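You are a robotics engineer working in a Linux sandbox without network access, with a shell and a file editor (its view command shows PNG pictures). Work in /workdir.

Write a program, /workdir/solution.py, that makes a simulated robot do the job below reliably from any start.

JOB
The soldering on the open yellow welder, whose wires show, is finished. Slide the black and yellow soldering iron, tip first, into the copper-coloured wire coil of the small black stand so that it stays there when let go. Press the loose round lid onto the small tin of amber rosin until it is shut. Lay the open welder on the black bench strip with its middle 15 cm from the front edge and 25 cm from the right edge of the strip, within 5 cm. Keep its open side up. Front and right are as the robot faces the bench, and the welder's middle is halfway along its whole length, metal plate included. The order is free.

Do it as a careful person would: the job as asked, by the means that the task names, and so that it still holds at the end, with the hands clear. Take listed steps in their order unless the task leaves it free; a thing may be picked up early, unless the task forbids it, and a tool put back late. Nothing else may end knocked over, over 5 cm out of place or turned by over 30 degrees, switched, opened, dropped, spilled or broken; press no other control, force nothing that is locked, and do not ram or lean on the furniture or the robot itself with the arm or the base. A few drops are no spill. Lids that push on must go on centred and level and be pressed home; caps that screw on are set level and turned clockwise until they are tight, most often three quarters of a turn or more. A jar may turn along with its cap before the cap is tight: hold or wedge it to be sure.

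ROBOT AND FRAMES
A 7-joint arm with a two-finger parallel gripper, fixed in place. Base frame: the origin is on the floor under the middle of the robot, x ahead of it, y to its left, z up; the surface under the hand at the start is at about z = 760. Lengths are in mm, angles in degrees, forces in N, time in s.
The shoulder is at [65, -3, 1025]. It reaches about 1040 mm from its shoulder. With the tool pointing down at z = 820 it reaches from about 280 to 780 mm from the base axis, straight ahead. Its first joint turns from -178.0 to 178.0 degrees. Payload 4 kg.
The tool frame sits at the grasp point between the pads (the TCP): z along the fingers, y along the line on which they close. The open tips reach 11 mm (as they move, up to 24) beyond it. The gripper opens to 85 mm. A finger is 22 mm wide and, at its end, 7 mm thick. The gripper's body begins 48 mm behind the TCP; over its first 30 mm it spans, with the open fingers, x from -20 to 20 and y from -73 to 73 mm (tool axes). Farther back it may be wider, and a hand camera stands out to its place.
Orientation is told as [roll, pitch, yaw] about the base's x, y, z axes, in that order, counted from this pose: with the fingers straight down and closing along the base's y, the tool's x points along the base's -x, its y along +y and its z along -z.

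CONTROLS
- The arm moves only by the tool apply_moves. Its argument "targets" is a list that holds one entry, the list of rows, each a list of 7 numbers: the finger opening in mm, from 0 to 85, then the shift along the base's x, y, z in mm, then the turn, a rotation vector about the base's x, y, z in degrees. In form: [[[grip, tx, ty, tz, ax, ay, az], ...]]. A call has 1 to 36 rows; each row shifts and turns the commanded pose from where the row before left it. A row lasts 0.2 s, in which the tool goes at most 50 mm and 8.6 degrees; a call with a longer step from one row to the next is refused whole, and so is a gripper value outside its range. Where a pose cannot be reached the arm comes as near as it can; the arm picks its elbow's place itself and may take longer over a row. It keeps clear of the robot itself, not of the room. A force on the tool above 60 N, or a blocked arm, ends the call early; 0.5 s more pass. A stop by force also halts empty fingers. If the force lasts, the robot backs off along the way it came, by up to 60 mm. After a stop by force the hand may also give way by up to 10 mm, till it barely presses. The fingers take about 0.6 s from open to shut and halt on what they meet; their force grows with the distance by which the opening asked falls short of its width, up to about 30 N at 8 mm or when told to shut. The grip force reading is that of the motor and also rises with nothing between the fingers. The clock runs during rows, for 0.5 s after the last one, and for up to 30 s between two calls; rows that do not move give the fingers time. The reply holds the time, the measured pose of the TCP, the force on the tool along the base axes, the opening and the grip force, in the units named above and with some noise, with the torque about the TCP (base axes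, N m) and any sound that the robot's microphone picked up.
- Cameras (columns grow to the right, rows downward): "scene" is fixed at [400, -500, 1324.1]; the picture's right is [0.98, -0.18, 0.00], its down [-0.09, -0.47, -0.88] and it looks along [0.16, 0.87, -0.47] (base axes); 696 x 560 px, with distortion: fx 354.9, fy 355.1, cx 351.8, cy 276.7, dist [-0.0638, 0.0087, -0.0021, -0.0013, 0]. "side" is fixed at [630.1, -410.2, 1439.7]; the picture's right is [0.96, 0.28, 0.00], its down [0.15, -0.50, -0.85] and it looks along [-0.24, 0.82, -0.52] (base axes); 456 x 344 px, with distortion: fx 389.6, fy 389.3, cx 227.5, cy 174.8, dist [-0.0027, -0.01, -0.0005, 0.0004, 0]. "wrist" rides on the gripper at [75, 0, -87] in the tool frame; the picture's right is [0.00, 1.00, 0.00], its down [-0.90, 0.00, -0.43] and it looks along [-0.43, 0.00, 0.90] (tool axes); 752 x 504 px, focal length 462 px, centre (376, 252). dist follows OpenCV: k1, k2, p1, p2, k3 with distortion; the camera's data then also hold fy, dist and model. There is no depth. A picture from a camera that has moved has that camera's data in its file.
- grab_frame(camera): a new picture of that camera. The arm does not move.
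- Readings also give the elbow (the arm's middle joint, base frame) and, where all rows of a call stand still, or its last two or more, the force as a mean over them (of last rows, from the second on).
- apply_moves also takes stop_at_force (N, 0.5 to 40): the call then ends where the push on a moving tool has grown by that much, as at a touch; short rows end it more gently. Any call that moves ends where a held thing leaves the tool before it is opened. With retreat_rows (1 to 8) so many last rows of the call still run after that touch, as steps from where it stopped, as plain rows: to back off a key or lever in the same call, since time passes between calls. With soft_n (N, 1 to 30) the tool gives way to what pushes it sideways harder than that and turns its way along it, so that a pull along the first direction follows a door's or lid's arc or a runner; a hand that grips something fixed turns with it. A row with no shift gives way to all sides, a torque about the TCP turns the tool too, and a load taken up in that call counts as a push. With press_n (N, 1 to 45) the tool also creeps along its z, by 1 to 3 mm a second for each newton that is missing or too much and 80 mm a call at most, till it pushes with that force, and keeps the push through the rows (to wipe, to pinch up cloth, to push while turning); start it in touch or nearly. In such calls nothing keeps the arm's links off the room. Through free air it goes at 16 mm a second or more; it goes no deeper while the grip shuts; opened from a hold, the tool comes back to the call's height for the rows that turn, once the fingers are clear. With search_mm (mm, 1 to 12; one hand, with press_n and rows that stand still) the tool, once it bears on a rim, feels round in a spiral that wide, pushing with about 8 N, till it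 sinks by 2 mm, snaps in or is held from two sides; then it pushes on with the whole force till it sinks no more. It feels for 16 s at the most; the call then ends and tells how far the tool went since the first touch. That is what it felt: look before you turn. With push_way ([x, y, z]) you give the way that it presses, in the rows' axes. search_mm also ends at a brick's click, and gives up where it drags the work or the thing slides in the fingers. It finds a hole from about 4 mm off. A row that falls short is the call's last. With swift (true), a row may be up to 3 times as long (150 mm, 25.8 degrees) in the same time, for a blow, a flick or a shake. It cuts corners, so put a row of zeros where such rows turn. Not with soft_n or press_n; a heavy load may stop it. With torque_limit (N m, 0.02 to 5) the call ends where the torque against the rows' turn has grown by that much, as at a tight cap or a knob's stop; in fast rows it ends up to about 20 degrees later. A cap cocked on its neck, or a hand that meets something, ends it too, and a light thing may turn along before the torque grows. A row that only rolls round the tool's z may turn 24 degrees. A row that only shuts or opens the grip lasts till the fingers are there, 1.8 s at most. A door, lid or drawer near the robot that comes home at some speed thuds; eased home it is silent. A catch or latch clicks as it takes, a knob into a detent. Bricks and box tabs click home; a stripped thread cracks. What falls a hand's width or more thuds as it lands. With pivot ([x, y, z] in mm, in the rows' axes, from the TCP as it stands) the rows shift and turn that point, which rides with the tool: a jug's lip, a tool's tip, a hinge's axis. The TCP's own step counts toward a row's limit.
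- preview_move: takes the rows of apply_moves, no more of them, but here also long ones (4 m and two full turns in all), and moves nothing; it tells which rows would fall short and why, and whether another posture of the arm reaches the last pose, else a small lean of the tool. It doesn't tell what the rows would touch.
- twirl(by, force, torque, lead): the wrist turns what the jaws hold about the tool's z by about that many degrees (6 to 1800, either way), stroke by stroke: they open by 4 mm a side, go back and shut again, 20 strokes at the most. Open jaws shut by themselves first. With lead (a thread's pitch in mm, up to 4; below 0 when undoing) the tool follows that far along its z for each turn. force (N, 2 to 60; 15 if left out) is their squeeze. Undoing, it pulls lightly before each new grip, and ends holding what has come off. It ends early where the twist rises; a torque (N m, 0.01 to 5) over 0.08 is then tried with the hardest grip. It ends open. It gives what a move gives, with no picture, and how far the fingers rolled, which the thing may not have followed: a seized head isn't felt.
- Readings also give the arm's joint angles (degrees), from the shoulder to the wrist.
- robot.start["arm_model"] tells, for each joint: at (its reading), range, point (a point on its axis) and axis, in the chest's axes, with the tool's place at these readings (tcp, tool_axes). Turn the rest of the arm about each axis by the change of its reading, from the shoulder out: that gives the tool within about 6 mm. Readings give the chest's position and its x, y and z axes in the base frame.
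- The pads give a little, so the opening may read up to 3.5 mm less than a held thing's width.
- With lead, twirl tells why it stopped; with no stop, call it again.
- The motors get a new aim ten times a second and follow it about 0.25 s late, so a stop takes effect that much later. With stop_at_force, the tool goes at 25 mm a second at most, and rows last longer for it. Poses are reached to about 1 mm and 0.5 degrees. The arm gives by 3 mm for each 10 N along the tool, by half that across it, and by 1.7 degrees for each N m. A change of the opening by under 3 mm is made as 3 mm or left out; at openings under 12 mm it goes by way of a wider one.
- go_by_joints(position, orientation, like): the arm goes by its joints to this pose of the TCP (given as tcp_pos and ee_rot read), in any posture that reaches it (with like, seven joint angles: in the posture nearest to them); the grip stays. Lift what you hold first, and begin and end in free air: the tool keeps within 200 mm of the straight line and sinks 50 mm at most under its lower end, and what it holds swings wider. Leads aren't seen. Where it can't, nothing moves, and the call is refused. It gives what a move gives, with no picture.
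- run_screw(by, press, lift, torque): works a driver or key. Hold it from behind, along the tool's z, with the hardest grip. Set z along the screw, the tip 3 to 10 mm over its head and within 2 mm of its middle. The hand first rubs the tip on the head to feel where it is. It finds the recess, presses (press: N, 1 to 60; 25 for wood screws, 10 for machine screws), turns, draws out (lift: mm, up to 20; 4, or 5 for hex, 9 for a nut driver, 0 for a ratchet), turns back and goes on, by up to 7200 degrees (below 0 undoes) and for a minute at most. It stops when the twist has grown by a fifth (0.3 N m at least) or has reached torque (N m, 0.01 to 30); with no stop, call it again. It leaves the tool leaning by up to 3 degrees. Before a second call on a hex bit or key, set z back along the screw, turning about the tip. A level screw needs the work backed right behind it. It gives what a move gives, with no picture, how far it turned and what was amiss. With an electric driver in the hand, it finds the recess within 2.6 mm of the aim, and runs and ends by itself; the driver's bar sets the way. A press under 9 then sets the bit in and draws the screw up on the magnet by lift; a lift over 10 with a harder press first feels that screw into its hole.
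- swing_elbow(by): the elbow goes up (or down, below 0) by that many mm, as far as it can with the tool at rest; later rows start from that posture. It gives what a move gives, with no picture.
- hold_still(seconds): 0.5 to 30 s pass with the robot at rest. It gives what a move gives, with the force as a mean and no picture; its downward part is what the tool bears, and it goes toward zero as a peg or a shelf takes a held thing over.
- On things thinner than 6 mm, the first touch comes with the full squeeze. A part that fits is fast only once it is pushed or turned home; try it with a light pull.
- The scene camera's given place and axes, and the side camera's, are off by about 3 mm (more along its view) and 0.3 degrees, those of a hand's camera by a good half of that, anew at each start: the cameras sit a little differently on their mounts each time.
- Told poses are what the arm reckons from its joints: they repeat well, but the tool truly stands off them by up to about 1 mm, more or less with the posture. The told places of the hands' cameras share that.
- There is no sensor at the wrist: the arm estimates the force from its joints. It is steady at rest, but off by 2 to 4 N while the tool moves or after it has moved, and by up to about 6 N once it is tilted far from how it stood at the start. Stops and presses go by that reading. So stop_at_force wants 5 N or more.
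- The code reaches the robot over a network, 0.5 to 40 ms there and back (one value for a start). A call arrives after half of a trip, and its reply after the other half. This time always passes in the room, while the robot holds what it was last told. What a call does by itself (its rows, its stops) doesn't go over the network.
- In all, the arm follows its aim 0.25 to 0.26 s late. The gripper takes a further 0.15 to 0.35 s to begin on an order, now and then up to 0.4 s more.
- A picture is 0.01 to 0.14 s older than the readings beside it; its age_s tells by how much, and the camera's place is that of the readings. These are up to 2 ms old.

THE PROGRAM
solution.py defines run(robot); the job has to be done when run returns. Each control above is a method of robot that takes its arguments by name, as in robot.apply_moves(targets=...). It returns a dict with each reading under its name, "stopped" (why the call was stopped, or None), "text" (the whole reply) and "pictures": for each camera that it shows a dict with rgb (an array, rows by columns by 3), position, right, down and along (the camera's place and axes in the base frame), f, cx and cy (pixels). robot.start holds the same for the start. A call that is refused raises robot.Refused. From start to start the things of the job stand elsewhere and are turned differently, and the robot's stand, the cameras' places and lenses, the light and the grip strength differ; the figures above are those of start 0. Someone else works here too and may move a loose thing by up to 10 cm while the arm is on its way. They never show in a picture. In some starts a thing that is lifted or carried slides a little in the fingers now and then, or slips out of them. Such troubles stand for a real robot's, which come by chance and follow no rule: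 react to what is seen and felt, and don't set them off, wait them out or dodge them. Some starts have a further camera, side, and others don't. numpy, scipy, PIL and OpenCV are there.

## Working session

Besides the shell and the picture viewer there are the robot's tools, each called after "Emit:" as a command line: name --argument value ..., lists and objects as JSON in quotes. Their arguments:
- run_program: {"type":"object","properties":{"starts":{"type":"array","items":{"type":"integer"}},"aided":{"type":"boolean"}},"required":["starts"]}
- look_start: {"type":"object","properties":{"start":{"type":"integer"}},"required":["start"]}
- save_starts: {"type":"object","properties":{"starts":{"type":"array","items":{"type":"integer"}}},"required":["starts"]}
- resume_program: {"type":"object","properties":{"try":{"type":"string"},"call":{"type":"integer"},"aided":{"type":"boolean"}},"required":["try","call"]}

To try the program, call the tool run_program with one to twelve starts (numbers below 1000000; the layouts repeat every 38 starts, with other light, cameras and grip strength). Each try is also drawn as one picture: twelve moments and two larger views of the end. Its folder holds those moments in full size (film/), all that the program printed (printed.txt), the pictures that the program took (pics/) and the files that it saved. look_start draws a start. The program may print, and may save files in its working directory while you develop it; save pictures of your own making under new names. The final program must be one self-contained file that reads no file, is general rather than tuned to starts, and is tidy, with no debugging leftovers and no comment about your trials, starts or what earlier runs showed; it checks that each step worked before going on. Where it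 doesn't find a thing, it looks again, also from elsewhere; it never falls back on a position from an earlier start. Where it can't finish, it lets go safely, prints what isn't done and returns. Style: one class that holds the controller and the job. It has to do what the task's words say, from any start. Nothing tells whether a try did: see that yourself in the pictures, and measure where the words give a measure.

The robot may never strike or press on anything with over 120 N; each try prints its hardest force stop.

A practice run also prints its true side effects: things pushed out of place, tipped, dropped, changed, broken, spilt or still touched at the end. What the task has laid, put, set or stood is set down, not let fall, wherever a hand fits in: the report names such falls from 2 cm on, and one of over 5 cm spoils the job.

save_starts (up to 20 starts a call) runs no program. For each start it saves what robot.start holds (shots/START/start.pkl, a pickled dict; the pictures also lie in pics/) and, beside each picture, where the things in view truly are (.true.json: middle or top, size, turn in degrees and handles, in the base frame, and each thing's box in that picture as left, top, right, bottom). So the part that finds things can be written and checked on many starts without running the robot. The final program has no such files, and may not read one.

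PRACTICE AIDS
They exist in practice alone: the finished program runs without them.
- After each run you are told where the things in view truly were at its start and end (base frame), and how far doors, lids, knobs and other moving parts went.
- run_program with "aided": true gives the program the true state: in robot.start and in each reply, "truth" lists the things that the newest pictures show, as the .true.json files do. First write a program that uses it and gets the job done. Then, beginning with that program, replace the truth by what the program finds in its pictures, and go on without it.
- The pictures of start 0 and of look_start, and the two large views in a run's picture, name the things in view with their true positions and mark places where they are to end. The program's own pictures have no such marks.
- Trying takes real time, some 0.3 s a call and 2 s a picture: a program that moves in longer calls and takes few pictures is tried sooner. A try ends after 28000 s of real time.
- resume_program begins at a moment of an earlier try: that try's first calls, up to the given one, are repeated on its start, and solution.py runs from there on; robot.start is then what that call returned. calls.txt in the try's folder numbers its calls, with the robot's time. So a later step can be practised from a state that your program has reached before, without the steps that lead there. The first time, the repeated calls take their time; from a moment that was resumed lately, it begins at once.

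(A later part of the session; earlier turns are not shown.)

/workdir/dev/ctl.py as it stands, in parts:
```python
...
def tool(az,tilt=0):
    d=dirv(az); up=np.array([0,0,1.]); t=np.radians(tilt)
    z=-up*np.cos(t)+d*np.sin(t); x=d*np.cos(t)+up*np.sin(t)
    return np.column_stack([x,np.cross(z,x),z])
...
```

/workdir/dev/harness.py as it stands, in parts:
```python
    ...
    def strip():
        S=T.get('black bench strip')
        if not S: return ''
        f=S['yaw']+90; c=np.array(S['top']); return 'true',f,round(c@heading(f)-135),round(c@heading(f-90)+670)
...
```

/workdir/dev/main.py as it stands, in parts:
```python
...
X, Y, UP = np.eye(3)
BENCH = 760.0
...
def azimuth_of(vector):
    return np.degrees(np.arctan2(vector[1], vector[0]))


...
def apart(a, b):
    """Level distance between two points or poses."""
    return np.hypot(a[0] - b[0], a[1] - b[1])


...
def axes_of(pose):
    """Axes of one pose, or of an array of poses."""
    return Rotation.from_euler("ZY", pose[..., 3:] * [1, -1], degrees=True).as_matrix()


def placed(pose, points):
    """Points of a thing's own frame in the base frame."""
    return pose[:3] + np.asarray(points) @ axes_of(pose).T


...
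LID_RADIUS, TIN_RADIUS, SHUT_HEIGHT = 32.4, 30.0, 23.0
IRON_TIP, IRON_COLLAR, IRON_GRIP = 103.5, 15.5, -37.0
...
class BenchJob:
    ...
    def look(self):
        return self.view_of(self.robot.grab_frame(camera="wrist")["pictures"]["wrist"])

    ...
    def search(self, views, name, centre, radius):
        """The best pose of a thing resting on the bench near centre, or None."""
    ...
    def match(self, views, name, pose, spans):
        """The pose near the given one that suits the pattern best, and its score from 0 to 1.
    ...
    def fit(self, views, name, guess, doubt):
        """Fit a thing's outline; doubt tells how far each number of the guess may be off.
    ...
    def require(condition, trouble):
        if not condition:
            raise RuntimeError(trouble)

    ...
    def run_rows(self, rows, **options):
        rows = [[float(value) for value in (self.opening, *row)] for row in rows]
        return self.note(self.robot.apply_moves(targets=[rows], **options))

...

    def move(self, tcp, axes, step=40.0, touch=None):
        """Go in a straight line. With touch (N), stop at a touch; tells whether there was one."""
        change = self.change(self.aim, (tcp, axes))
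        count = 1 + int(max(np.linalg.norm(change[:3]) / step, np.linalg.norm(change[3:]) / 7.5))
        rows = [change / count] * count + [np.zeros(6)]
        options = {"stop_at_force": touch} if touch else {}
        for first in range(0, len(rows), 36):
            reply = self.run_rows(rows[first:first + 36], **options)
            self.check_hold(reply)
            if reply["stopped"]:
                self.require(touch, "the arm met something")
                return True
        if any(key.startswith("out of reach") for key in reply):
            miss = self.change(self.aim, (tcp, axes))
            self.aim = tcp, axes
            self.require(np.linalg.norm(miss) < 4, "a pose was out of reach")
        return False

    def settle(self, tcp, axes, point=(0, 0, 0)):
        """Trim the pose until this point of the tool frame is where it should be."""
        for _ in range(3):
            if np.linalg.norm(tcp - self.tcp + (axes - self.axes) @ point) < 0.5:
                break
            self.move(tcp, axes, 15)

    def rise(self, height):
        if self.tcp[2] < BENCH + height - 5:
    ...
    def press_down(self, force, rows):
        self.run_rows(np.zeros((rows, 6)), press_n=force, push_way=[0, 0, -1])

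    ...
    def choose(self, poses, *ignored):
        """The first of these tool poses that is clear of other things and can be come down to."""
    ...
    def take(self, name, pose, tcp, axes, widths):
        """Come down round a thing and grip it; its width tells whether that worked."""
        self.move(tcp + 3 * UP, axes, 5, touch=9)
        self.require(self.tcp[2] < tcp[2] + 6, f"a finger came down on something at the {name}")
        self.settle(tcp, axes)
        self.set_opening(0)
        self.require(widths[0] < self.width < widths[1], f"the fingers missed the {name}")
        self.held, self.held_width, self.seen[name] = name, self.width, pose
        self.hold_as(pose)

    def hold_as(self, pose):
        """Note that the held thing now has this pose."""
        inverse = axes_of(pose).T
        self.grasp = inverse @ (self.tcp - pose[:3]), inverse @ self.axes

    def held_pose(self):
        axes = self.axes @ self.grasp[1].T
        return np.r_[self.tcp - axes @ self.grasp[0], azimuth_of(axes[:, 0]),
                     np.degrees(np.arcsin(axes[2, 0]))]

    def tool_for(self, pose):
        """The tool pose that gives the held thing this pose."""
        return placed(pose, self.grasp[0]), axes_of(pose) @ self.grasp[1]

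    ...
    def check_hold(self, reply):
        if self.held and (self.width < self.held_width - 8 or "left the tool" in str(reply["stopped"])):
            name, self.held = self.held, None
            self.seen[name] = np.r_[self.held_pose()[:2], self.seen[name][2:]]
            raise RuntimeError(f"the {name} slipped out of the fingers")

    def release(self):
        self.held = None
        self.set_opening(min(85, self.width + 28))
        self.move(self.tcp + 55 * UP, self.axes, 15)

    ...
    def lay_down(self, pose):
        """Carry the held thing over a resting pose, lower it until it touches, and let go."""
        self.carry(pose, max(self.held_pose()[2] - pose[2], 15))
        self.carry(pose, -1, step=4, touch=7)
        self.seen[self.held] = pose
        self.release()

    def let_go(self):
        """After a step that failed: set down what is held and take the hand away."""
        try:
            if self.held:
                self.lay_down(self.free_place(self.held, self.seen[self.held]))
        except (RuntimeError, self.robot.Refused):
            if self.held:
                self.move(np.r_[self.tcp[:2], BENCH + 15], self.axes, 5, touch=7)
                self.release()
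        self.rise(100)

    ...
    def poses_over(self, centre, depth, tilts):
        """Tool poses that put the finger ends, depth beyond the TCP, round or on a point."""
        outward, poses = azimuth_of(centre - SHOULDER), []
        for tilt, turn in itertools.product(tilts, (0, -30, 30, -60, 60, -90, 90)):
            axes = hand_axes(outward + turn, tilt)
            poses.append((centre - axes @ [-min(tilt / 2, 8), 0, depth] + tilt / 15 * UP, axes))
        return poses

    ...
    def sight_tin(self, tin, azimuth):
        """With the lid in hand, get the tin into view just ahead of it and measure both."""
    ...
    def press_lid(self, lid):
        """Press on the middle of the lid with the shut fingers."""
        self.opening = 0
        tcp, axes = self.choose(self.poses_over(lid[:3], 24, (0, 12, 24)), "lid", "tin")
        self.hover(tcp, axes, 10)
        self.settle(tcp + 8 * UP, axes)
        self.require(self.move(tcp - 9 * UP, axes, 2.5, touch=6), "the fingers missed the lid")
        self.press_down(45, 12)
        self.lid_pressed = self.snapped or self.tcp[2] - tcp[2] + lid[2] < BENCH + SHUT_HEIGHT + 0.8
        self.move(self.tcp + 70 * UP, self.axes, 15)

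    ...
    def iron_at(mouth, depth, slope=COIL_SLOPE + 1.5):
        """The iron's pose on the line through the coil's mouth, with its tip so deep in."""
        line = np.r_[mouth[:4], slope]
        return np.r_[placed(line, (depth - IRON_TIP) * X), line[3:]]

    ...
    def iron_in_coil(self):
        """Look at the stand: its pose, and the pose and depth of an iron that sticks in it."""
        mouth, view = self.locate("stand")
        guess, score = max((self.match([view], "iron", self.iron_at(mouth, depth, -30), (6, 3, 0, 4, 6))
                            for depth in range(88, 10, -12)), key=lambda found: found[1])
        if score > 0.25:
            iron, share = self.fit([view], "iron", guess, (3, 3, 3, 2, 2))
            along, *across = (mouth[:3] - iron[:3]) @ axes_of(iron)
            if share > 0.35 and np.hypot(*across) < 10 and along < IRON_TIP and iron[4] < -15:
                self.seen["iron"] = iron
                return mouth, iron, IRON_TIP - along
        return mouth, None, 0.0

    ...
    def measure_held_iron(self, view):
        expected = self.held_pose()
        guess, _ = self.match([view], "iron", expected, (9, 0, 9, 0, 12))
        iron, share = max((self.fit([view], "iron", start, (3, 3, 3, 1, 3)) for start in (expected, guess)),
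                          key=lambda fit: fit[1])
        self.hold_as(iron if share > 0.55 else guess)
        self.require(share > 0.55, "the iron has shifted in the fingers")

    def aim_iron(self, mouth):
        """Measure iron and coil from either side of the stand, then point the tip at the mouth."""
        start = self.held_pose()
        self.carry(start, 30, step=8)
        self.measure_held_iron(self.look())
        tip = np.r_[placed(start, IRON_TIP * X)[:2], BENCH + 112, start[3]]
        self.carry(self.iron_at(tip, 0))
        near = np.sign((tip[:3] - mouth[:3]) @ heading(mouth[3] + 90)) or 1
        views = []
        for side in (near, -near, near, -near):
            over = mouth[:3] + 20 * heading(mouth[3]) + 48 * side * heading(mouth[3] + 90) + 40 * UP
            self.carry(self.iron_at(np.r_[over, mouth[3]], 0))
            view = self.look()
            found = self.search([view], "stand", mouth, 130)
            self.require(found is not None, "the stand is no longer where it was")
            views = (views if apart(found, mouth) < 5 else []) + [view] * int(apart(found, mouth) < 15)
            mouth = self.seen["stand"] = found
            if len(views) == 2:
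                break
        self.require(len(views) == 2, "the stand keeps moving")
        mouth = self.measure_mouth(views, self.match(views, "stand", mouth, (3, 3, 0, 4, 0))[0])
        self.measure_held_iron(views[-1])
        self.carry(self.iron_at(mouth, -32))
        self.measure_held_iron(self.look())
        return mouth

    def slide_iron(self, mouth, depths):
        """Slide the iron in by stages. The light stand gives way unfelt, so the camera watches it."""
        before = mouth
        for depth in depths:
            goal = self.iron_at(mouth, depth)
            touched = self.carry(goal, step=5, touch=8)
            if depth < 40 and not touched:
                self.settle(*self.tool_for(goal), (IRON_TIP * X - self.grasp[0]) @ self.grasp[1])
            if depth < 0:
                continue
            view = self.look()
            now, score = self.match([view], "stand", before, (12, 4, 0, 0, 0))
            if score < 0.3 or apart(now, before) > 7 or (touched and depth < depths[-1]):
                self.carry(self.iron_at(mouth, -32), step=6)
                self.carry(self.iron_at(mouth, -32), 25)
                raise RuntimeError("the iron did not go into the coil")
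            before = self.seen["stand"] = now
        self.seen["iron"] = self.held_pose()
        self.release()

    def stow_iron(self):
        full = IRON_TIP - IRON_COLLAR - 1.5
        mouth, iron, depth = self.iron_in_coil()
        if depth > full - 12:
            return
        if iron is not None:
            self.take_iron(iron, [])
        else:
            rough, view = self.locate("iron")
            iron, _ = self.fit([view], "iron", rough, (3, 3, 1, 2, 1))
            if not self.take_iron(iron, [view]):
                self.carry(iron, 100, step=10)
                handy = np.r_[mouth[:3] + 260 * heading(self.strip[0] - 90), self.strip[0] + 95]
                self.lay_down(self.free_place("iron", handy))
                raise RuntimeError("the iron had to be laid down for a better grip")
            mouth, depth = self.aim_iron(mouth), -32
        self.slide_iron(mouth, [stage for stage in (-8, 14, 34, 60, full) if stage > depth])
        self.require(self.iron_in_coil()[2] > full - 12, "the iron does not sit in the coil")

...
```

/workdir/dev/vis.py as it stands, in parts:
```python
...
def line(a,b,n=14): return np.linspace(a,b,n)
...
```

```bash
cd /workdir/runs/007_start1; grep -v "^  pic\|apply .*look_from\|go_by" log.txt | sed -e 's/apply //' -e 's/  */ /g' | cut -c1-170
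```

```text
 find_strip [ 45. 409.5 697.5] 119.33297442164222 ('true', 45.0, 420, 430)
 match lid [ 89.6 616.9 768. -3.6 0. ] 0.98 err [-2.4 1.9 0. ]
 match tin [234.1 473.9 780. 4.7 0. ] 0.56 err [-0.9 3.9 0. ]
 match iron [497.4 326.6 773. 144.3 1.6] 0.79 err [-1.3 2.8 0.1 0.3 -0.4]
 match stand [309. 527.6 836. 42.6 -35. ] 0.88 err [-2.6 3.6 -0.3 -1.4 0. ]
 match welder [678.7 367.4 786. 326. 0. ] 0.61 err [-2.3 2.4 0. -0. 0. ]
 find_strip [ 45. 412.5 700.5] 327.9268538429512 ('true', 45.0, 420, 430)
 calibrate [-0.4 2.3 -2. ]
 match lid [ 91.6 615.8 768. 0.2 0. ] 1.00 err [-0.4 0.8 0. ]
 match lid [ 91.6 615.7 770.8 0. 0. ] 1.00 err [-0.4 0.7 2.8]
 fit lid [ 91.6 615.5 767.5 0. 0.2] 1.00 err [-0.4 0.5 -0.5]
 fit lid [ 91.6 615.5 767.5 45. 0.4] 1.00 err [-0.4 0.5 -0.5]
 fit lid [ 91.6 615.4 767.6 90. 0.6] 1.00 err [-0.4 0.4 -0.4]
 fit lid [ 91.6 615.4 767.5 135. 0.5] 1.00 err [-0.4 0.4 -0.5]
 match tin [236.1 471.8 780. 0.2 0. ] 0.97 err [1.1 1.8 0. ]
26 35.7 take_lid/hover/move [ 91.6 615.6 884.7] F [ 0.5 -1.5 -0.9] w 85.3 q [ 82 50 -11 59 9 71 -5]
27 37.0 take_lid/hover/move [ 91.6 615.4 822.5] F [ 0.1 -0.4 0.6] w 85.3 q [ 82 54 -11 64 10 63 -6]
 match lid [ 91.9 614.3 768. 87.1 0. ] 1.00 err [-0.1 -0.7 0. ]
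29 39.6 take_lid/take/move [ 91.3 616.5 781. ] F [-0.4 -0.3 -0.1] w 85.3 q [ 82 57 -10 66 10 58 -6]
30 40.5 take/settle/move [ 91.7 614.5 776.6] F [-0.5 -0.1 1.2] w 85.3 q [ 82 57 -10 66 10 57 -6]
31 41.5 take/settle/move [ 91.5 615.9 778.1] F [-0.4 -0.2 0.4] w 85.3 q [ 82 57 -10 66 10 58 -6]
32 42.4 take/settle/move [ 91.8 615.5 776.9] F [-0.2 -0.3 0. ] w 85.3 q [ 82 58 -10 65 10 58 -6]
33 44.2 take_lid/take/set_opening [ 91.8 615.7 778.3] F [-0.7 -1.1 2.5] w 64.5 q [ 82 57 -10 65 10 58 -6]
34 45.8 shut_tin/take_lid/move [ 92. 615.4 807.5] F [-1. 0.8 -1.5] w 64.5 q [ 82 55 -10 64 10 62 -6]
36 48.9 view_from/carry/move [219. 427.3 827.5] F [-0.1 0.3 0. ] w 64.5 q [ 64 36 -8 101 7 44 -6]
 match tin [232.1 470. 780. 2.3 0. ] 0.55 err [-2.9 0. 0. ]
 fit rim [234.9 469.7 780.3 2.4 0. ] 0.88 err [-0.1 -0.3 0.3]
 match lid [218.3 425.8 817.2 69.6 -0.2] 0.78 err [-0.7 -1.2 0.2]
 fit lid [218.9 426.3 815.9 69.6 -0.4] 0.73 err [-0.1 -0.7 -1.1]
 fit lid [218.9 426.3 815.9 69.6 -0.4] 0.72 err [-0.1 -0.7 -1.1]
38 50.4 put_lid_on/carry/move [235.3 470. 811. ] F [-1.2 -0.7 -0.1] w 64.5 q [65 42 -8 93 7 46 -6]
39 51.3 put_lid_on/settle/move [235.2 471. 803.5] F [ 0.5 -0.5 -0.1] w 64.5 q [65 42 -7 93 8 45 -6]
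40 53.4 put_lid_on/carry/move [234.3 470.9 797.8] F [ 0.1 -0.5 1.1] w 64.5 q [65 43 -7 93 8 44 -7] !! stopped in row 8: the force on the tool changed by as much a []
41 55.2 shut_tin/put_lid_on/press_down [234.7 472.3 797.2] F [-1. -3.3 14.5] w 64.5 q [66 43 -7 93 8 44 -8]
!! moved rosin tin [235.0, 471.0, 770.0] 148.0 -> [234.0, 476.0, 770.0] 145.0 0
!! moved rosin tin lid [234.0, 472.0, 783.0] -62.0 -> [234.0, 477.0, 780.0] -53.0 0
42 56.8 put_lid_on/release/set_opening [234.8 472.2 796.9] F [ 0.6 -1.4 0.3] w 85.3 q [66 43 -7 94 8 44 -8]
43 58.3 put_lid_on/release/move [234.8 471.3 844.8] F [ 0.3 0.2 -1. ] w 85.3 q [65 39 -8 91 7 51 -6]
 match lid [235.5 479.2 768. 2.5 0. ] 0.86 err [ 1.5 2.2 -16. ]
 match lid [234.4 477.4 786.9 0. 0. ] 1.00 err [0.4 0.4 2.9]
 fit lid [234.5 476.8 783.6 0. -0.1] 1.00 err [ 0.5 -0.2 -0.4]
 fit lid [234.5 476.8 783.6 45. 0.1] 1.00 err [ 0.5 -0.2 -0.4]
 fit lid [234.5 476.8 783.6 90. 0.2] 1.00 err [ 0.5 -0.2 -0.4]
 fit lid [234.5 476.8 783.6 135. 0.3] 1.00 err [ 0.5 -0.2 -0.4]
52 68.4 press_lid/hover/move [234.9 476.9 885.1] F [ 0.8 -0.5 0.7] w 0.0 q [69 36 -1 88 0 57 0]
53 69.8 press_lid/hover/move [235. 476.5 817.5] F [-0.9 0.6 0.7] w 0.0 q [70 41 1 92 -1 47 1]
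54 70.7 press_lid/settle/move [234.2 476.8 815.5] F [-0.3 0.3 0.8] w 0.0 q [70 41 1 92 -1 47 1]
55 72.4 shut_tin/press_lid/move [234.4 477.1 808.3] F [-0.4 -0.9 1.8] w 0.0 q [70 42 1 92 -1 46 1] !! stopped in row 6: the force on the tool changed by as much a []
56 75.3 shut_tin/press_lid/press_down [234.7 478.1 806.3] F [ -4.9 -12. 44.5] w 0.0 q [70 42 1 92 0 45 1] !! None ['heard:snap']
57 77.1 shut_tin/press_lid/move [234.5 476.5 852. ] F [-0.3 0.6 -0.8] w 0.0 q [70 38 0 90 0 52 0]
 match lid [235.9 479.5 768. 1.9 0. ] 0.93 err [ 0.9 1.5 -15. ]
 match lid [234.8 478.2 786.2 0. 0. ] 1.00 err [-0.2 0.2 3.2]
 fit lid [234.9 477.6 782.7 0. 0.2] 1.00 err [-0.1 -0.4 -0.3]
 fit lid [234.9 477.6 782.7 45. 0.3] 1.00 err [-0.1 -0.4 -0.3]
 fit lid [234.9 477.5 782.7 90. 0.4] 1.00 err [-0.1 -0.5 -0.3]
 fit lid [235. 477.6 782.7 135. 0.3] 1.00 err [-0. -0.4 -0.3]
 match stand [311.7 524.9 836. 43.7 -35. ] 1.00 err [ 0.1 0.9 -0.3 -0.3 0. ]
 match iron [302. 509.3 843.8 43.8 -33.4] 0.04 err [-196.6 185.5 70.8 -100.2 -35.4]
 match iron [301.6 509. 849.8 44. -34.4] 0.04 err [-197. 185.1 76.8 -100. -36.4]
 match iron [287.8 506.9 855.8 45.2 -28.8] 0.04 err [-210.8 183.1 82.8 -98.8 -30.8]
 match iron [286.8 494.9 861.8 43.8 -23.6] 0.04 err [-211.8 171. 88.8 -100.2 -25.6]
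 match iron [273.6 493.8 867.8 46.1 -30.3] 0.04 err [-225. 169.9 94.8 -97.9 -32.3]
 match iron [263.8 484.2 873.8 46.9 -28.8] 0.03 err [-234.8 160.4 100.8 -97.1 -30.8]
 match iron [254.6 467.8 879.8 39.2 -23. ] 0.05 err [-244.1 144. 106.8 -104.8 -25. ]
 iron_in_coil 0.0
 match iron [498.4 324.7 773. 144. 1.6] 0.85 err [-0.2 0.9 0.1 0. -0.4]
 fit iron [498.3 324.4 773. 144.3 1.4] 0.87 err [-0.3 0.5 0. 0.3 -0.6]
73 98.7 take_iron/hover/move [528.7 303.7 884.7] F [ 1.2 -1.5 -0.5] w 48.3 q [ 4 75 -35 38 -13 104 120]
74 100.0 take_iron/hover/move [528.7 301.7 817.2] F [ 1.5 -2.5 -0.5] w 48.3 q [ 4 80 -34 38 -11 100 124]
 fit iron [498.7 324.2 772.7 144.3 1.8] 0.79 err [ 0.1 0.4 -0.3 0.3 -0.2]
76 102.4 take_iron/take/move [528.3 302.7 785.9] F [ 1.5 -1.7 -0.2] w 48.3 q [ 4 83 -34 38 -11 98 126]
77 103.3 take/settle/move [529.1 302.2 782.5] F [ 1.1 -1.7 -0.5] w 48.3 q [ 5 84 -33 36 -10 99 126]
78 105.2 take_iron/take/set_opening [529.2 302.2 782.6] F [ 1.3 -1.7 -0.4] w 20.4 q [ 5 84 -33 35 -10 99 126]
79 106.8 aim_iron/carry/move [528.9 302.4 812.7] F [ 0. -2.6 -3. ] w 20.4 q [ 4 81 -34 37 -11 100 124]
 match iron [497.2 325.3 799.6 144.3 3.6] 0.97 err [-1.4 1.4 -3.3 -0.7 1.6]
 fit iron [498.7 323.9 803.5 144.3 1.5] 0.85 err [ 0.1 0.1 0.6 -0.7 -0.5]
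 fit iron [498.7 323.9 803.5 144.3 1.5] 0.85 err [ 0.1 0.1 0.6 -0.7 -0.5]
81 108.1 aim_iron/carry/move [518.8 310.4 872.3] F [ 0.8 -0.1 -0.5] w 0.0 q [ 6 65 -32 52 -7 89 120] !! stopped in row 4: the held thing left the tool; the commande ['hea
 match stand [311. 525.4 836. 42.8 -35. ] 1.00 err [-0.6 1.4 -0.3 -1.2 0. ]
 match iron [298.9 516.4 843.8 46.3 -35.7] 0.03 err [-216.7 180.6 70.8 -95.7 -37.7]
 match iron [299.6 512.6 849.8 41.3 -34.9] 0.03 err [-216. 176.8 76.8 -100.7 -36.9]
 match iron [286.5 508.7 855.8 43.4 -29.4] 0.04 err [-229.1 173. 82.8 -98.6 -31.4]
 match iron [287. 497.2 861.8 42.4 -25.9] 0.04 err [-228.6 161.4 88.8 -99.6 -27.9]
 match iron [271.5 495. 867.8 45.6 -29.4] 0.04 err [-244.1 159.2 94.8 -96.4 -31.4]
 match iron [263.8 486.5 873.8 46.1 -30.6] 0.04 err [-251.8 150.7 100.8 -95.9 -32.6]
 match iron [256.4 470.7 879.8 38.4 -26.6] 0.05 err [-259.2 134.9 106.8 -103.6 -28.6]
 iron_in_coil 0.0
 match iron [515.4 336.2 773. 142. 1.6] 0.85 err [-0.2 0.4 0.1 -0. -0.4]
 fit iron [515. 336. 772.6 142.1 1.2] 0.88 err [-0.6 0.2 -0.3 0.1 -0.8]
91 128.5 take_iron/hover/move [544. 313.2 885.8] F [ 1.8 -1.1 -0.2] w 48.1 q [ 5 76 -34 33 -15 105 118]
92 129.8 take_iron/hover/move [544.4 312.8 817.5] F [ 0.4 -2.3 -0.6] w 48.1 q [ 5 81 -33 33 -13 101 122]
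 fit iron [515.4 335.8 772.7 142.2 2. ] 0.78 err [-0.2 0.1 -0.2 0.2 -0. ]
94 132.3 take_iron/take/move [544.3 313.3 785.2] F [ 0. -1.3 0.2] w 48.1 q [ 6 84 -32 31 -12 100 124]
95 133.2 take/settle/move [544.9 313.5 783.1] F [-0.2 -1.2 -0.3] w 48.1 q [ 6 85 -32 31 -12 100 124]
96 134.2 take/settle/move [544.8 312.6 782.8] F [ 0.4 -1. -1. ] w 48.1 q [ 6 85 -32 31 -12 100 124]
97 135.8 take_iron/take/set_opening [544.8 312.6 783. ] F [ 0.3 -1.2 -0.8] w 20.8 q [ 6 85 -32 31 -13 100 124]
98 137.3 aim_iron/carry/move [544.9 312.4 812.8] F [ 0.2 -2.6 -4.3] w 20.8 q [ 5 82 -33 32 -13 101 122]
 match iron [514.5 336.4 801.5 142.2 2.6] 0.96 err [-1.1 0.7 -1.5 0.2 0.6]
 fit iron [515.8 335.3 803.4 142.1 1.5] 0.75 err [ 0.2 -0.5 0.5 0.1 -0.5]
 fit iron [515.8 335.3 803.4 142.1 1.5] 0.75 err [ 0.2 -0.5 0.5 0.1 -0.5]
100 140.1 aim_iron/carry/move [521.6 330.8 958.1] F [ 0.5 -0.8 -3.7] w 20.8 q [ 15 48 -26 57 -1 85 108]
101 143.8 aim_iron/carry/move [276.4 429.1 962.3] F [ 1.9 -1.7 -3. ] w 20.8 q [ 91 18 29 108 -1 37 -22]
 match stand [311.4 525.4 836. 44.3 -35. ] 0.97 err [-0.2 1.3 -0.3 0.3 0. ]
103 145.6 aim_iron/carry/move [212.2 496.2 962.4] F [ 1.2 -0.7 -3.3] w 20.8 q [ 96 22 23 100 4 41 -35]
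 match stand [312.4 524.4 836. 44.4 -35. ] 1.00 err [ 0.8 0.4 -0.3 0.4 0. ]
 match stand [311.9 525.1 836. 44.2 -35. ] 0.98 err [ 0.3 1. -0.3 0.2 0. ]
 fit stand [310.8 523.8 836.1 44.2 -35. ] 0.81 err [-0.8 -0.2 -0.2 0.2 0. ]
 match iron [230.7 514.2 932.5 44.4 -33.8] 0.86 err [ 1.9 1.3 -0.6 0.4 -0.8]
 fit iron [229.9 513.3 933.3 44.4 -33.6] 0.79 err [ 1.1 0.5 0.2 0.4 -0.6]
 fit iron [229.9 513.3 933.3 44.4 -33.6] 0.79 err [ 1.1 0.5 0.2 0.4 -0.6]
105 147.8 aim_iron/carry/move [211.9 427.2 939.3] F [ 1.9 0.6 -3.5] w 20.8 q [ 97 16 24 114 7 33 -36]
 match iron [231.7 446.3 911.4 44.3 -24.9] 0.88 err [2.9 2.4 1.3 0.3 8.1]
 fit iron [229.5 444.3 910.3 44.4 -33.5] 0.71 err [ 0.7 0.4 0.3 0.4 -0.5]
 fit iron [229.5 444.3 910.3 44.4 -33.5] 0.71 err [ 0.7 0.4 0.2 0.4 -0.5]
107 149.9 slide_iron/carry/move [226.8 442. 927.2] F [ 0.8 -1. -3.9] w 20.8 q [ 93 20 22 112 5 31 -33]
108 150.8 slide_iron/settle/move [226.7 442.2 926.8] F [ 1. -1.2 -3.8] w 20.8 q [ 94 20 22 112 5 31 -34]
109 151.8 slide_iron/settle/move [225.9 442.2 926.1] F [ 1. -1.1 -3.7] w 20.8 q [ 94 20 23 112 5 31 -34]
110 152.7 slide_iron/settle/move [226.3 442.3 927.1] F [ 1.1 -0.6 -4.6] w 20.8 q [ 94 20 23 112 6 31 -34]
111 154.4 slide_iron/carry/move [239.9 454. 914.2] F [ 0.7 -0.8 -3.3] w 20.8 q [ 90 23 21 111 3 30 -31]
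112 155.3 slide_iron/settle/move [239.9 454.8 914.6] F [ 0.8 -1.6 -3.3] w 20.8 q [ 90 23 21 110 3 30 -31]
113 156.3 slide_iron/settle/move [239.4 455.8 915. ] F [ 0.6 -2.1 -2.9] w 20.8 q [ 91 23 21 111 4 30 -32]
114 157.2 slide_iron/settle/move [239.9 454.4 914.3] F [ 0.5 -1.1 -2.6] w 20.8 q [ 90 22 21 111 3 29 -31]
 match stand [311. 524. 836.1 44.2 -35. ] 0.94 err [-0.5 -0. -0.2 0.2 0. ]
116 158.8 slide_iron/carry/move [250.8 466.8 903. ] F [ 0.6 -1.5 -2.2] w 20.8 q [ 89 25 20 109 2 29 -30]
117 159.7 slide_iron/settle/move [252. 465.8 903.3] F [ 0.4 -1.2 -2.6] w 20.8 q [ 88 25 20 109 2 29 -30]
118 160.7 slide_iron/settle/move [251.7 466.7 904.1] F [ 0.5 -0.8 -2.6] w 20.8 q [ 88 25 19 108 2 29 -29]
 match stand [310.6 525. 836.1 44.2 -35. ] 0.93 err [-1. 1. -0.2 0.2 0. ]
120 162.7 slide_iron/carry/move [267.1 481.3 888.8] F [ 0.2 -1.3 -3. ] w 20.8 q [ 85 28 18 107 1 27 -27]
 match stand [311.7 525.3 836.1 44.2 -35. ] 0.94 err [ 0.1 1.3 -0.2 0.2 0. ]
122 164.7 slide_iron/carry/move [282.5 497.4 875.2] F [ 0. -0.6 -2.3] w 20.8 q [ 82 32 17 103 0 28 -26]
 match stand [312.5 524.8 836.1 44.2 -35. ] 0.76 err [ 0.9 0.7 -0.2 0.2 0. ]
!! moved soldering iron [301.0, 515.0, 844.0] -46.0 -> [300.0, 514.0, 840.0] -45.0 60
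124 165.9 slide_iron/release/set_opening [282.5 497.5 875.2] F [ 0.2 -1. -0.7] w 48.7 q [ 82 32 17 103 0 27 -26]
125 167.4 slide_iron/release/move [282.5 497.2 930. ] F [ 0.4 -0.5 -2.2] w 48.7 q [ 83 27 17 99 1 36 -26]
 match stand [312.3 525.4 836. 44.7 -35. ] 0.84 err [ 0.8 0.3 -0.3 0.7 0. ]
 match iron [302.4 513.4 843.8 42.4 -23.3] 0.70 err [ 3.7 0.7 2.8 -2.6 6.7]
 match iron [300.7 511.1 849.8 41.7 -34.6] 0.73 err [ 2. -1.7 8.8 -3.3 -4.6]
 match iron [295.9 505.7 855.8 42.4 -29.3] 0.29 err [-2.9 -7. 14.8 -2.6 0.7]
 match iron [276.1 488.9 861.8 40.7 -22.8] 0.09 err [-22.7 -23.9 20.8 -4.3 7.2]
 match iron [267.5 479.3 867.8 40. -27.8] 0.11 err [-31.3 -33.5 26.8 -5. 2.2]
 match iron [265.3 479.8 873.8 49.2 -26.6] 0.14 err [-33.5 -32.9 32.8 4.2 3.4]
 match iron [263.5 480.1 879.8 50.5 -27.1] 0.13 err [-35.3 -32.7 38.8 5.5 2.9]
 fit iron [298.6 511.7 845.9 44.5 -34.1] 0.64 err [-0.1 -1.1 4.9 -0.5 -4.1]
 iron_in_coil 81.90367092274663
 find_right_edge 448.0 1.0360503 ('true', 45.0, 420, 430)
 match welder [680.3 365.2 786. 326.3 0. ] 0.92 err [-0.7 0.2 0. 0.3 0. ]
137 188.6 lay_welder/hover/move [668.6 406.1 884.4] F [ 0.3 1. -0.7] w 85.3 q [ 46 69 38 22 -22 87 -66]
138 189.9 lay_welder/hover/move [670. 407.2 850.6] F [-0.3 0.3 -0.6] w 85.3 q [ 47 70 38 26 -22 82 -66]
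 match welder [679.6 365.2 786. 326. 0. ] 0.89 err [-1.4 0.2 0. 0. 0. ]
140 193.3 lay_welder/take/move [670.1 406.9 788.2] F [-1. -0.4 -0.1] w 85.3 q [ 48 73 37 32 -22 74 -66]
141 194.2 take/settle/move [669.4 406.8 784.7] F [-0.5 0.2 0.1] w 85.3 q [ 48 74 37 32 -22 74 -66]
142 195.8 lay_welder/take/set_opening [669.8 407. 786.4] F [-0.9 -0.6 3.2] w 61.9 q [ 48 73 37 33 -22 73 -66]
143 197.4 lay_welder/carry/move [669.6 406.6 806.6] F [-0.7 0.3 -3.9] w 61.9 q [ 48 72 37 32 -21 75 -66]
144 199.9 lay_down/carry/move [526.1 299.8 808.5] F [1.9 0.6 0.4] w 61.9 q [ 63 50 39 90 -21 44 -55]
145 200.9 lay_down/carry/move [526.4 300.2 808.6] F [ 0.2 0.1 -2.6] w 61.9 q [ 63 50 39 90 -21 44 -56] !! stopped in row 2: the force on the tool changed by as much a []
146 202.0 lay_down/release/set_opening [527.6 300.3 808.3] F [-0.1 -0.2 -0.5] w 85.3 q [ 63 50 39 89 -21 44 -56]
147 203.6 lay_down/release/move [527.6 299.6 863.8] F [-0.5 0. -2.1] w 85.3 q [ 64 45 41 87 -18 51 -56]
 match welder [542.7 255.2 786. 326.8 0. ] 0.95 err [-1.3 0.2 0. -0.2 0. ]
 match lid [232.6 480.8 768. 5. 0. ] 0.82 err [ -2.4 2.8 -15. ]
 match lid [233.6 478.4 784.8 0. 0. ] 0.84 err [-1.4 0.4 1.8]
 fit lid [235. 477.7 783.1 0. 0.8] 0.88 err [-0. -0.3 0.1]
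 fit lid [235. 477.6 783.1 45. 0.8] 0.90 err [ 0. -0.4 0.1]
 fit lid [235.1 477.6 783.1 90. 0.9] 0.88 err [ 0.1 -0.4 0.1]
 fit lid [235. 477.7 782.9 135. 0.2] 0.89 err [ 0. -0.3 -0.1]
 match stand [312.3 525.2 836. 44.7 -35. ] 0.84 err [ 0.8 0.2 -0.3 0.7 0. ]
 match iron [301.2 511.5 843.8 42.1 -32.4] 0.71 err [ 2.4 -1.3 2.8 -2.9 -2.4]
 match iron [300.8 511.6 849.8 41.7 -33.9] 0.72 err [ 2. -1.2 8.8 -3.3 -3.9]
 match iron [296. 506.3 855.8 42.2 -30.5] 0.30 err [-2.7 -6.5 14.8 -2.8 -0.5]
 match iron [275.9 488.9 861.8 40.8 -22.9] 0.09 err [-22.9 -23.9 20.8 -4.2 7.1]
 match iron [265.2 481.4 867.8 49.1 -27.1] 0.12 err [-33.5 -31.4 26.8 4.1 2.9]
 match iron [265.2 479.9 873.8 49.2 -26.3] 0.14 err [-33.6 -32.9 32.8 4.2 3.7]
 match iron [267.2 476.2 879.8 39.4 -27.2] 0.12 err [-31.5 -36.6 38.8 -5.6 2.8]
 fit iron [298.5 511.9 845.9 44.3 -34.1] 0.68 err [-0.2 -0.9 4.9 -0.7 -4.1]
 iron_in_coil 82.04776619658313
 match welder [542.9 255.4 786. 327. 0. ] 0.94 err [-1.1 0.4 0. -0. 0. ]
```

View /workdir/runs/007_start1/film.png

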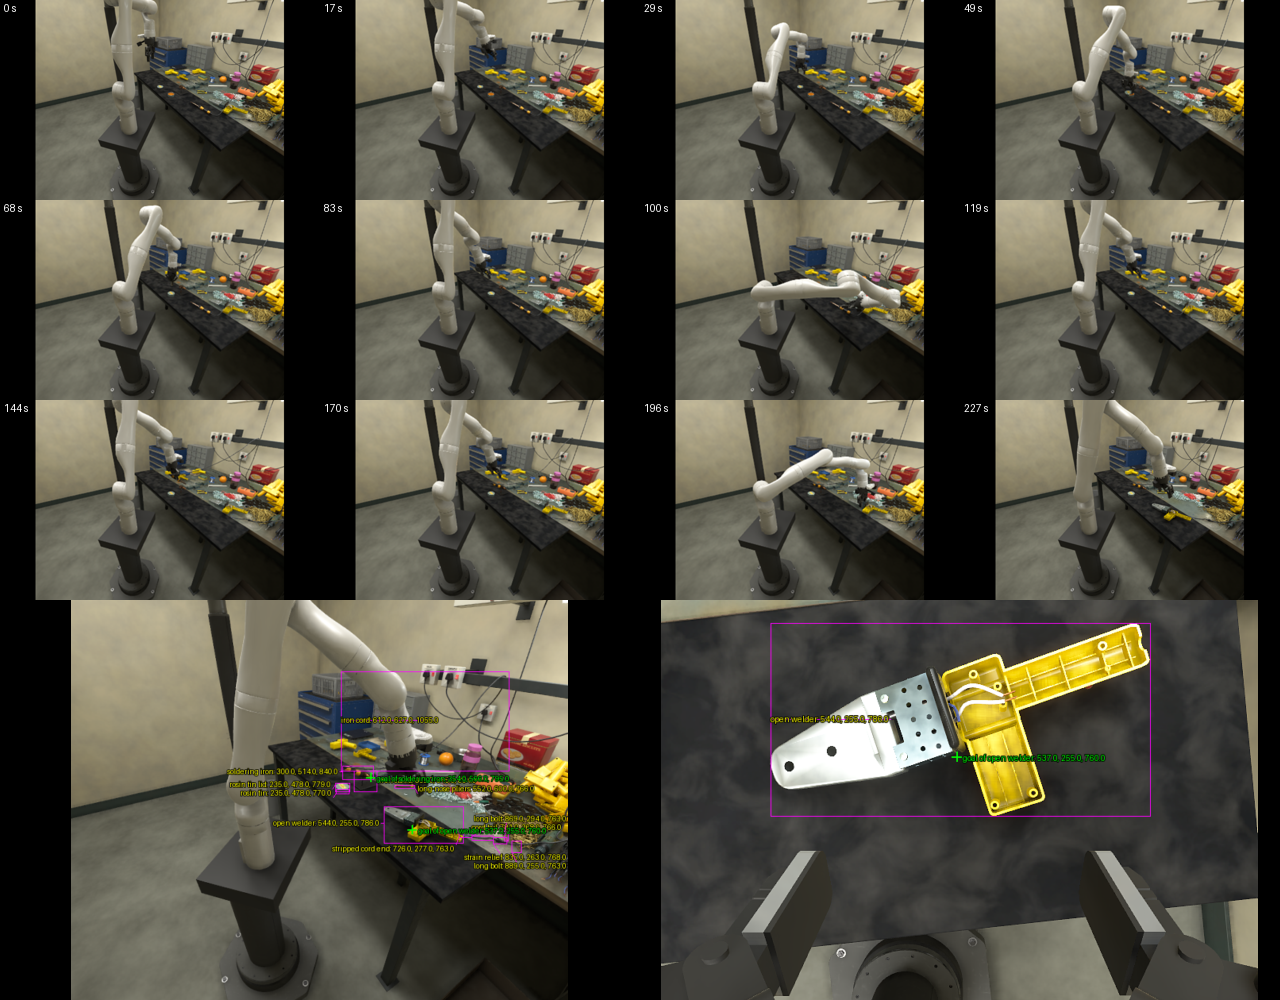

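```bash
cd /workdir/dev; cat > ed.py <<'E'
def edit(pairs,f='/workdir/dev/main.py'):
    s=open(f).read()
    for a,b in pairs:
        assert s.count(a)==1,(s.count(a),a)
        s=s.replace(a,b)
    open(f,'w').write(s)
def method(name,text,f='/workdir/dev/main.py'):
    import re
    s=open(f).read(); i=s.index('    def %s('%name); m=re.search(r'\n\n(    (def |@|# ---)|\ndef )',s[i:])
    s=s[:i]+text.strip('\n')+s[i+m.start():]; open(f,'w').write(s)
E
python3 - <<'E'
from ed import *
method('move','''
    def move(self, tcp, axes, step=40.0, touch=None):
        """Go in a straight line. With touch (N), stop at a touch; tells whether there was one."""
        change = self.change(self.aim, (tcp, axes))
        count = 1 + int(max(np.linalg.norm(change[:3]) / step, np.linalg.norm(change[3:]) / 7.5))
        rows = [change / count] * count + [np.zeros(6)]
        options = {"stop_at_force": touch} if touch else {}
        for first in range(0, len(rows), 36):
            reply = self.run_rows(rows[first:first + 36], **options)
            self.check_hold(reply)
            if reply["stopped"]:
                self.require(touch, "the arm met something")
                return True
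        miss = self.change((tcp, axes), self.aim)
        if any(key.startswith("out of reach") for key in reply):
            self.aim = tcp, axes
            self.require(np.linalg.norm(miss) < 4, "a pose was out of reach")
        elif np.linalg.norm(miss) < 2.5:
            # Most of a small miss is the arm's scatter rather than an offset of the commanded pose.
            self.aim = tcp + miss[:3] / 3, Rotation.from_rotvec(miss[3:] / 3, degrees=True).as_matrix() @ axes
        return False

    def feel(self, tcp, axes, step):
        """Move until a touch. The force reading jumps as the arm sets off, so it has to repeat."""
        return self.move(tcp, axes, step, touch=7) and self.move(tcp, axes, min(step, 2), touch=11)
''')
method('settle','''
    def settle(self, tcp, axes, tolerance):
        """Trim the pose until the TCP is over the given one to within the tolerance."""
        for _ in range(8):
            self.move(tcp, axes, 15)
            if apart(tcp, self.tcp) < tolerance and abs(tcp[2] - self.tcp[2]) < 1:
                break
''')
method('carry','''
    def carry(self, pose, lift=0.0, step=20.0):
        self.move(*self.tool_for(pose, lift), step)
''')
method('tool_for','''
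    def tool_for(self, pose, lift=0.0):
        """The tool pose that gives the held thing this pose, or one so much higher."""
        return placed(pose, self.grasp[0]) + lift * UP, axes_of(pose) @ self.grasp[1]
''')
edit([('''        self.move(tcp + 3 * UP, axes, 5, touch=9)
        self.require(self.tcp[2] < tcp[2] + 6, f"a finger came down on something at the {name}")
        self.settle(tcp, axes)
''','''        self.feel(tcp, axes, 5)
        self.require(self.tcp[2] < tcp[2] + 3, f"a finger came down on something at the {name}")
'''),
('self.carry(pose, -1, step=4, touch=7)','self.feel(*self.tool_for(pose, -1.5), 4)'),
('self.move(np.r_[self.tcp[:2], BENCH + 15], self.axes, 5, touch=7)','self.feel(np.r_[self.tcp[:2], BENCH + 15], self.axes, 5)'),
('''        self.settle(tcp + 8 * UP, axes)
        self.require(self.move(tcp - 9 * UP, axes, 2.5, touch=6), "the fingers missed the lid")''','''        self.require(self.feel(tcp - 9 * UP, axes, 2.5), "the fingers missed the lid")'''),
('''            goal = self.iron_at(mouth, depth)
            touched = self.carry(goal, step=5, touch=8)
            if depth < 40 and not touched:
                self.settle(*self.tool_for(goal), (IRON_TIP * X - self.grasp[0]) @ self.grasp[1])
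            if depth < 0:
                continue
            view = self.look()
            now, score = self.match([view], "stand", before, (12, 4, 0, 0, 0))
''','''            touched = self.feel(*self.tool_for(self.iron_at(mouth, depth)), 5)
            now, score = self.match([self.look()], "stand", before, (12, 4, 0, 0, 0))
'''),
('''        self.measure_held_iron(self.look())
        return mouth''','''        self.measure_held_iron(self.look())
        self.settle(*self.tool_for(self.iron_at(mouth, -10)), 1.0)
        return mouth'''),
('(-8, 14, 34, 60, full)','(14, 34, 60, full)'),
('self.iron_at(mouth, depth, -30), (6, 3, 0, 4, 6))','self.iron_at(mouth, depth, -30), (6, 3, 0, 4, 0))'),
])
method('put_lid_on','''
    def measure_held_lid(self, view):
        """Note how the lid sits in the fingers; its height and slope only if it has clearly slid."""
        expected = self.held_pose()
        guess, _ = self.match([view], "lid", expected, (4, 0, 4, 0, 0))
        lid, share = max((self.fit([view], "lid", start, (3, 1, 3, 0.01, 1)) for start in (expected, guess)),
                         key=lambda fit: fit[1])
        self.require(share > 0.45 and abs(lid[4]) < 8, "the lid has shifted in the fingers")
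        if abs(lid[2] - expected[2]) < 2 and abs(lid[4] - expected[4]) < 2:
            ray = lid[:3] - view["eye"]
            lid = np.r_[lid[:3] + ray * (expected[2] - lid[2]) / ray[2], expected[3:]]
        self.hold_as(lid)

    def put_lid_on(self, tin):
        """Lower the lid over the rim; where it lands on the rim instead, lift it and aim anew."""
        tilt = np.degrees(np.arcsin(self.axes[2, 0]))
        _, axes = self.choose(self.poses_over(tin[:3], 17.5, (tilt,)), "tin", "lid")
        azimuth = azimuth_of(axes[:, 0])
        for offsets in ([(0, 0)], [(0, 0), (1, 0), (-1, 0)], [(0, 1), (0, -1)], [(2, 0), (-2, 0)]):
            tin, view = self.sight_tin(tin, azimuth)
            self.measure_held_lid(view)
            shut = np.r_[tin[:2], BENCH + SHUT_HEIGHT, azimuth, 0]
            self.carry(shut, max(16, self.held_pose()[2] - shut[2] - 20))
            for offset in offsets:
                over = np.r_[placed(shut, (*offset, 0)), shut[3:]]
                self.settle(*self.tool_for(over, 8), 0.5)
                self.snapped = False
                self.press_down(8, 6)
                if self.held_pose()[2] < shut[2] + 2.7:
                    self.require(self.held_pose()[2] > shut[2] - 5, "the tin is no longer where it was")
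                    self.press_down(15, 4)
                    self.seen["lid"] = shut
                    self.release()
                    return
                self.settle(*self.tool_for(over, 14), 2)
        raise RuntimeError("the lid does not go over the rim")
''')
E
cat main.py harness.py > ../solution.py
cat > lg.sh <<'E'
#!/bin/bash
# lg.sh run pattern
for f in /workdir/runs/$1*/log.txt; do echo "== $(basename $(dirname $f))"; grep -E "$2" $f | sed -e 's/apply //' -e 's/  */ /g' -e 's/stopped in row [0-9]*: the force on the tool.*a /touch /' | cut -c1-${3:-150}; done
E
chmod +x lg.sh
```

```text
(no output)
```

Emit:
run_program --starts '[3,8,15,27]' --aided true

```text
start 3: the program ran to its end; ended at 245 s after 163 calls; force stops 0; side effects: none; picture: runs/008_start3/film.png
truly, at the start (base frame, mm): soldering iron middle [481.0, -122.0, 773.0], turned 9.0 degrees; iron stand coil top [550.0, 149.0, 795.0], turned 179.0 degrees; rosin tin middle [451.0, 484.0, 770.0], turned 32.0 degrees; open welder middle [640.0, -224.0, 786.0], turned -79.0 degrees; black bench strip top [455.0, 240.0, 760.0], turned -90.0 degrees; stripped cord end middle [609.0, -318.0, 763.0], turned 117.0 degrees; insulation offcut middle [644.0, -300.0, 761.0], turned -78.0 degrees; cord tail middle [641.0, -363.0, 766.0]; solder wire middle [722.0, -163.0, 761.0], turned -90.0 degrees; strain relief middle [676.0, -405.0, 768.0], turned -51.0 degrees; iron cord middle [835.0, -125.0, 1037.0]; short screw middle [630.0, -5.0, 762.0], turned -70.0 degrees; housing screw middle [721.0, -97.0, 762.0], turned 40.0 degrees; short screw middle [750.0, -119.0, 762.0], turned -73.0 degrees; long bolt middle [722.0, -407.0, 763.0], turned 19.0 degrees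; long bolt middle [791.0, -271.0, 763.0], turned 161.0 degrees
truly, at the end (base frame, mm): soldering iron middle [477.0, 150.0, 840.0], turned -88.0 degrees; iron stand coil top [551.0, 150.0, 795.0], turned 180.0 degrees; rosin tin middle [454.0, 487.0, 770.0], turned 33.0 degrees; open welder middle [459.0, -201.0, 786.0], turned -79.0 degrees; black bench strip top [455.0, 240.0, 760.0], turned -90.0 degrees; stripped cord end middle [609.0, -318.0, 763.0], turned 117.0 degrees; cord tail middle [641.0, -363.0, 766.0]; strain relief middle [676.0, -405.0, 768.0], turned -51.0 degrees; iron stand middle [521.0, 150.0, 804.0], turned -89.0 degrees; long-nose pliers middle [714.0, 33.0, 766.0], turned -35.0 degrees; long bolt middle [722.0, -407.0, 763.0], turned 19.0 degrees; iron cord middle [780.0, 11.0, 1057.0]; long bolt middle [791.0, -271.0, 763.0], turned 161.0 degrees
truly, parts that move: pliers handle turns from 0 (shut) to 28 (open) degrees: 0 at the start, 0 to 0 on the way, -0 at the end
Setback: the iron slipped out of the fingers.
Done: the tin is shut, the iron is in its stand and the welder is in its place.
t 244.9 calls 163 pics 41 cpu 11

start 8: the program ran to its end; ended at 255 s after 166 calls; force stops 0; side effects: none; picture: runs/008_start8/film.png
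truly, at the start (base frame, mm): soldering iron middle [532.0, 290.0, 773.0], turned 54.0 degrees; iron stand coil top [389.0, 530.0, 795.0], turned -136.0 degrees; rosin tin middle [186.0, 680.0, 770.0], turned -143.0 degrees; open welder middle [717.0, 330.0, 786.0], turned -34.0 degrees; black bench strip top [258.0, 527.0, 760.0], turned -45.0 degrees; rosin tin lid middle [127.0, 580.0, 764.0], turned -45.0 degrees
truly, at the end (base frame, mm): soldering iron middle [336.0, 479.0, 840.0], turned -49.0 degrees; iron stand coil top [389.0, 530.0, 795.0], turned -136.0 degrees; rosin tin middle [187.0, 687.0, 770.0], turned -143.0 degrees; open welder middle [575.0, 219.0, 786.0], turned -34.0 degrees; black bench strip top [258.0, 527.0, 760.0], turned -45.0 degrees; stripped cord end middle [761.0, 242.0, 763.0], turned 162.0 degrees; cord tail middle [816.0, 233.0, 766.0]; solder wire middle [731.0, 431.0, 761.0], turned -45.0 degrees; strain relief middle [871.0, 227.0, 768.0], turned -6.0 degrees; iron stand middle [367.0, 509.0, 804.0], turned -45.0 degrees; long-nose pliers middle [587.0, 564.0, 766.0], turned 10.0 degrees; long bolt middle [905.0, 259.0, 763.0], turned 64.0 degrees; iron cord middle [647.0, 592.0, 1054.0]; long bolt middle [857.0, 404.0, 763.0], turned -154.0 degrees
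truly, parts that move: pliers handle turns from 0 (shut) to 28 (open) degrees: 0 at the start, 0 to 0 on the way, -0 at the end
Setback: the iron did not go into the coil.
Done: the tin is shut, the iron is in its stand and the welder is in its place.
t 255.1 calls 166 pics 42 cpu 12

start 15: the program ran to its end; ended at 244 s after 172 calls; force stops 0; side effects: none; picture: runs/008_start15/film.png
truly, at the start (base frame, mm): soldering iron middle [426.0, 325.0, 773.0], turned 54.0 degrees; iron stand coil top [283.0, 565.0, 795.0], turned -136.0 degrees; rosin tin middle [152.0, 670.0, 770.0], turned -32.0 degrees; open welder middle [611.0, 365.0, 786.0], turned -34.0 degrees; black bench strip top [152.0, 562.0, 760.0], turned -45.0 degrees; iron stand middle [261.0, 545.0, 804.0], turned -45.0 degrees; long-nose pliers middle [481.0, 600.0, 766.0], turned 10.0 degrees; pliers handle middle [452.0, 622.0, 766.0], turned to 0.0 degrees (shut 0.0, open 28.0); housing screw middle [578.0, 512.0, 762.0], turned 85.0 degrees; heater plate middle [287.0, 699.0, 771.0], turned -47.0 degrees; solder wire middle [625.0, 466.0, 761.0], turned -45.0 degrees
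truly, at the end (base frame, mm): soldering iron middle [230.0, 514.0, 840.0], turned -46.0 degrees; iron stand coil top [283.0, 566.0, 795.0], turned -136.0 degrees; rosin tin middle [152.0, 672.0, 770.0], turned -32.0 degrees; open welder middle [472.0, 258.0, 786.0], turned -34.0 degrees; black bench strip top [152.0, 562.0, 760.0], turned -45.0 degrees; stripped cord end middle [655.0, 277.0, 763.0], turned 162.0 degrees; cord tail middle [710.0, 268.0, 766.0]; strain relief middle [765.0, 263.0, 768.0], turned -6.0 degrees; iron stand middle [262.0, 545.0, 804.0], turned -45.0 degrees; long-nose pliers middle [481.0, 600.0, 766.0], turned 10.0 degrees; long bolt middle [799.0, 294.0, 763.0], turned 64.0 degrees; iron cord middle [541.0, 628.0, 1054.0]; long bolt middle [751.0, 439.0, 763.0], turned -154.0 degrees; long bolt middle [766.0, 420.0, 763.0], turned -105.0 degrees; long bolt middle [807.0, 326.0, 763.0], turned -122.0 degrees; long bolt middle [819.0, 255.0, 763.0], turned -85.0 degrees
truly, parts that move: pliers handle turns from 0 (shut) to 28 (open) degrees: 0 at the start, 0 to 0 on the way, -0 at the end
Setback: the fingers missed the lid.
Setback: the iron slipped out of the fingers.
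Done: the tin is shut, the iron is in its stand and the welder is in its place.
t 244.2 calls 172 pics 42 cpu 11

start 27: the program ran to its end; ended at 466 s after 333 calls; force stops 0; side effects: nut tipped; picture: runs/008_start27/film.png
truly, at the start (base frame, mm): soldering iron middle [531.0, -122.0, 773.0], turned 9.0 degrees; iron stand coil top [600.0, 149.0, 795.0], turned 179.0 degrees; rosin tin middle [571.0, 457.0, 770.0], turned 159.0 degrees; open welder middle [690.0, -224.0, 786.0], turned -79.0 degrees; black bench strip top [505.0, 240.0, 760.0], turned -90.0 degrees; short screw middle [680.0, -5.0, 762.0], turned -70.0 degrees; iron stand middle [570.0, 150.0, 804.0], turned -90.0 degrees; long-nose pliers middle [764.0, 33.0, 766.0], turned -35.0 degrees; short screw middle [769.0, -59.0, 762.0], turned -94.0 degrees; housing screw middle [771.0, -97.0, 762.0], turned 40.0 degrees; housing screw middle [774.0, -78.0, 762.0], turned -3.0 degrees; solder wire middle [772.0, -163.0, 761.0], turned -90.0 degrees; pliers handle middle [760.0, 70.0, 766.0], turned to 0.0 degrees (shut 0.0, open 28.0); stripped cord end middle [659.0, -318.0, 763.0], turned 117.0 degrees; iron cord middle [885.0, -125.0, 1037.0]; short screw middle [800.0, -119.0, 762.0], turned -73.0 degrees
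truly, at the end (base frame, mm): soldering iron middle [526.0, 151.0, 840.0], turned -94.0 degrees; iron stand coil top [600.0, 150.0, 795.0], turned 179.0 degrees; rosin tin middle [549.0, 443.0, 770.0], turned 158.0 degrees; open welder middle [514.0, -200.0, 786.0], turned -79.0 degrees; black bench strip top [505.0, 240.0, 760.0], turned -90.0 degrees; stripped cord end middle [659.0, -318.0, 763.0], turned 117.0 degrees; cord tail middle [691.0, -363.0, 766.0]; solder wire middle [772.0, -163.0, 761.0], turned -90.0 degrees; strain relief middle [726.0, -405.0, 768.0], turned -51.0 degrees; iron stand middle [570.0, 150.0, 804.0], turned -90.0 degrees; long-nose pliers middle [764.0, 33.0, 766.0], turned -35.0 degrees; iron cord middle [826.0, 11.0, 1055.0]; long bolt middle [772.0, -407.0, 763.0], turned 19.0 degrees; long bolt middle [841.0, -271.0, 763.0], turned 161.0 degrees; long bolt middle [839.0, -295.0, 763.0], turned -151.0 degrees; long bolt middle [831.0, -309.0, 763.0], turned 27.0 degrees
truly, parts that move: pliers handle turns from 0 (shut) to 28 (open) degrees: 0 at the start, 0 to 0 on the way, -0 at the end
Setback: the lid lies askew.
Setback: the lid lies askew.
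Setback: the lid is not home.
Setback: the lid is not home.
Setback: the lid is not home.
Setback: the lid is not home.
Setback: the lid is not home.
Setback: the lid is not home.
Not done: the rosin tin is not shut (the lid is not home).
t 466.1 calls 333 pics 73 cpu 15
```

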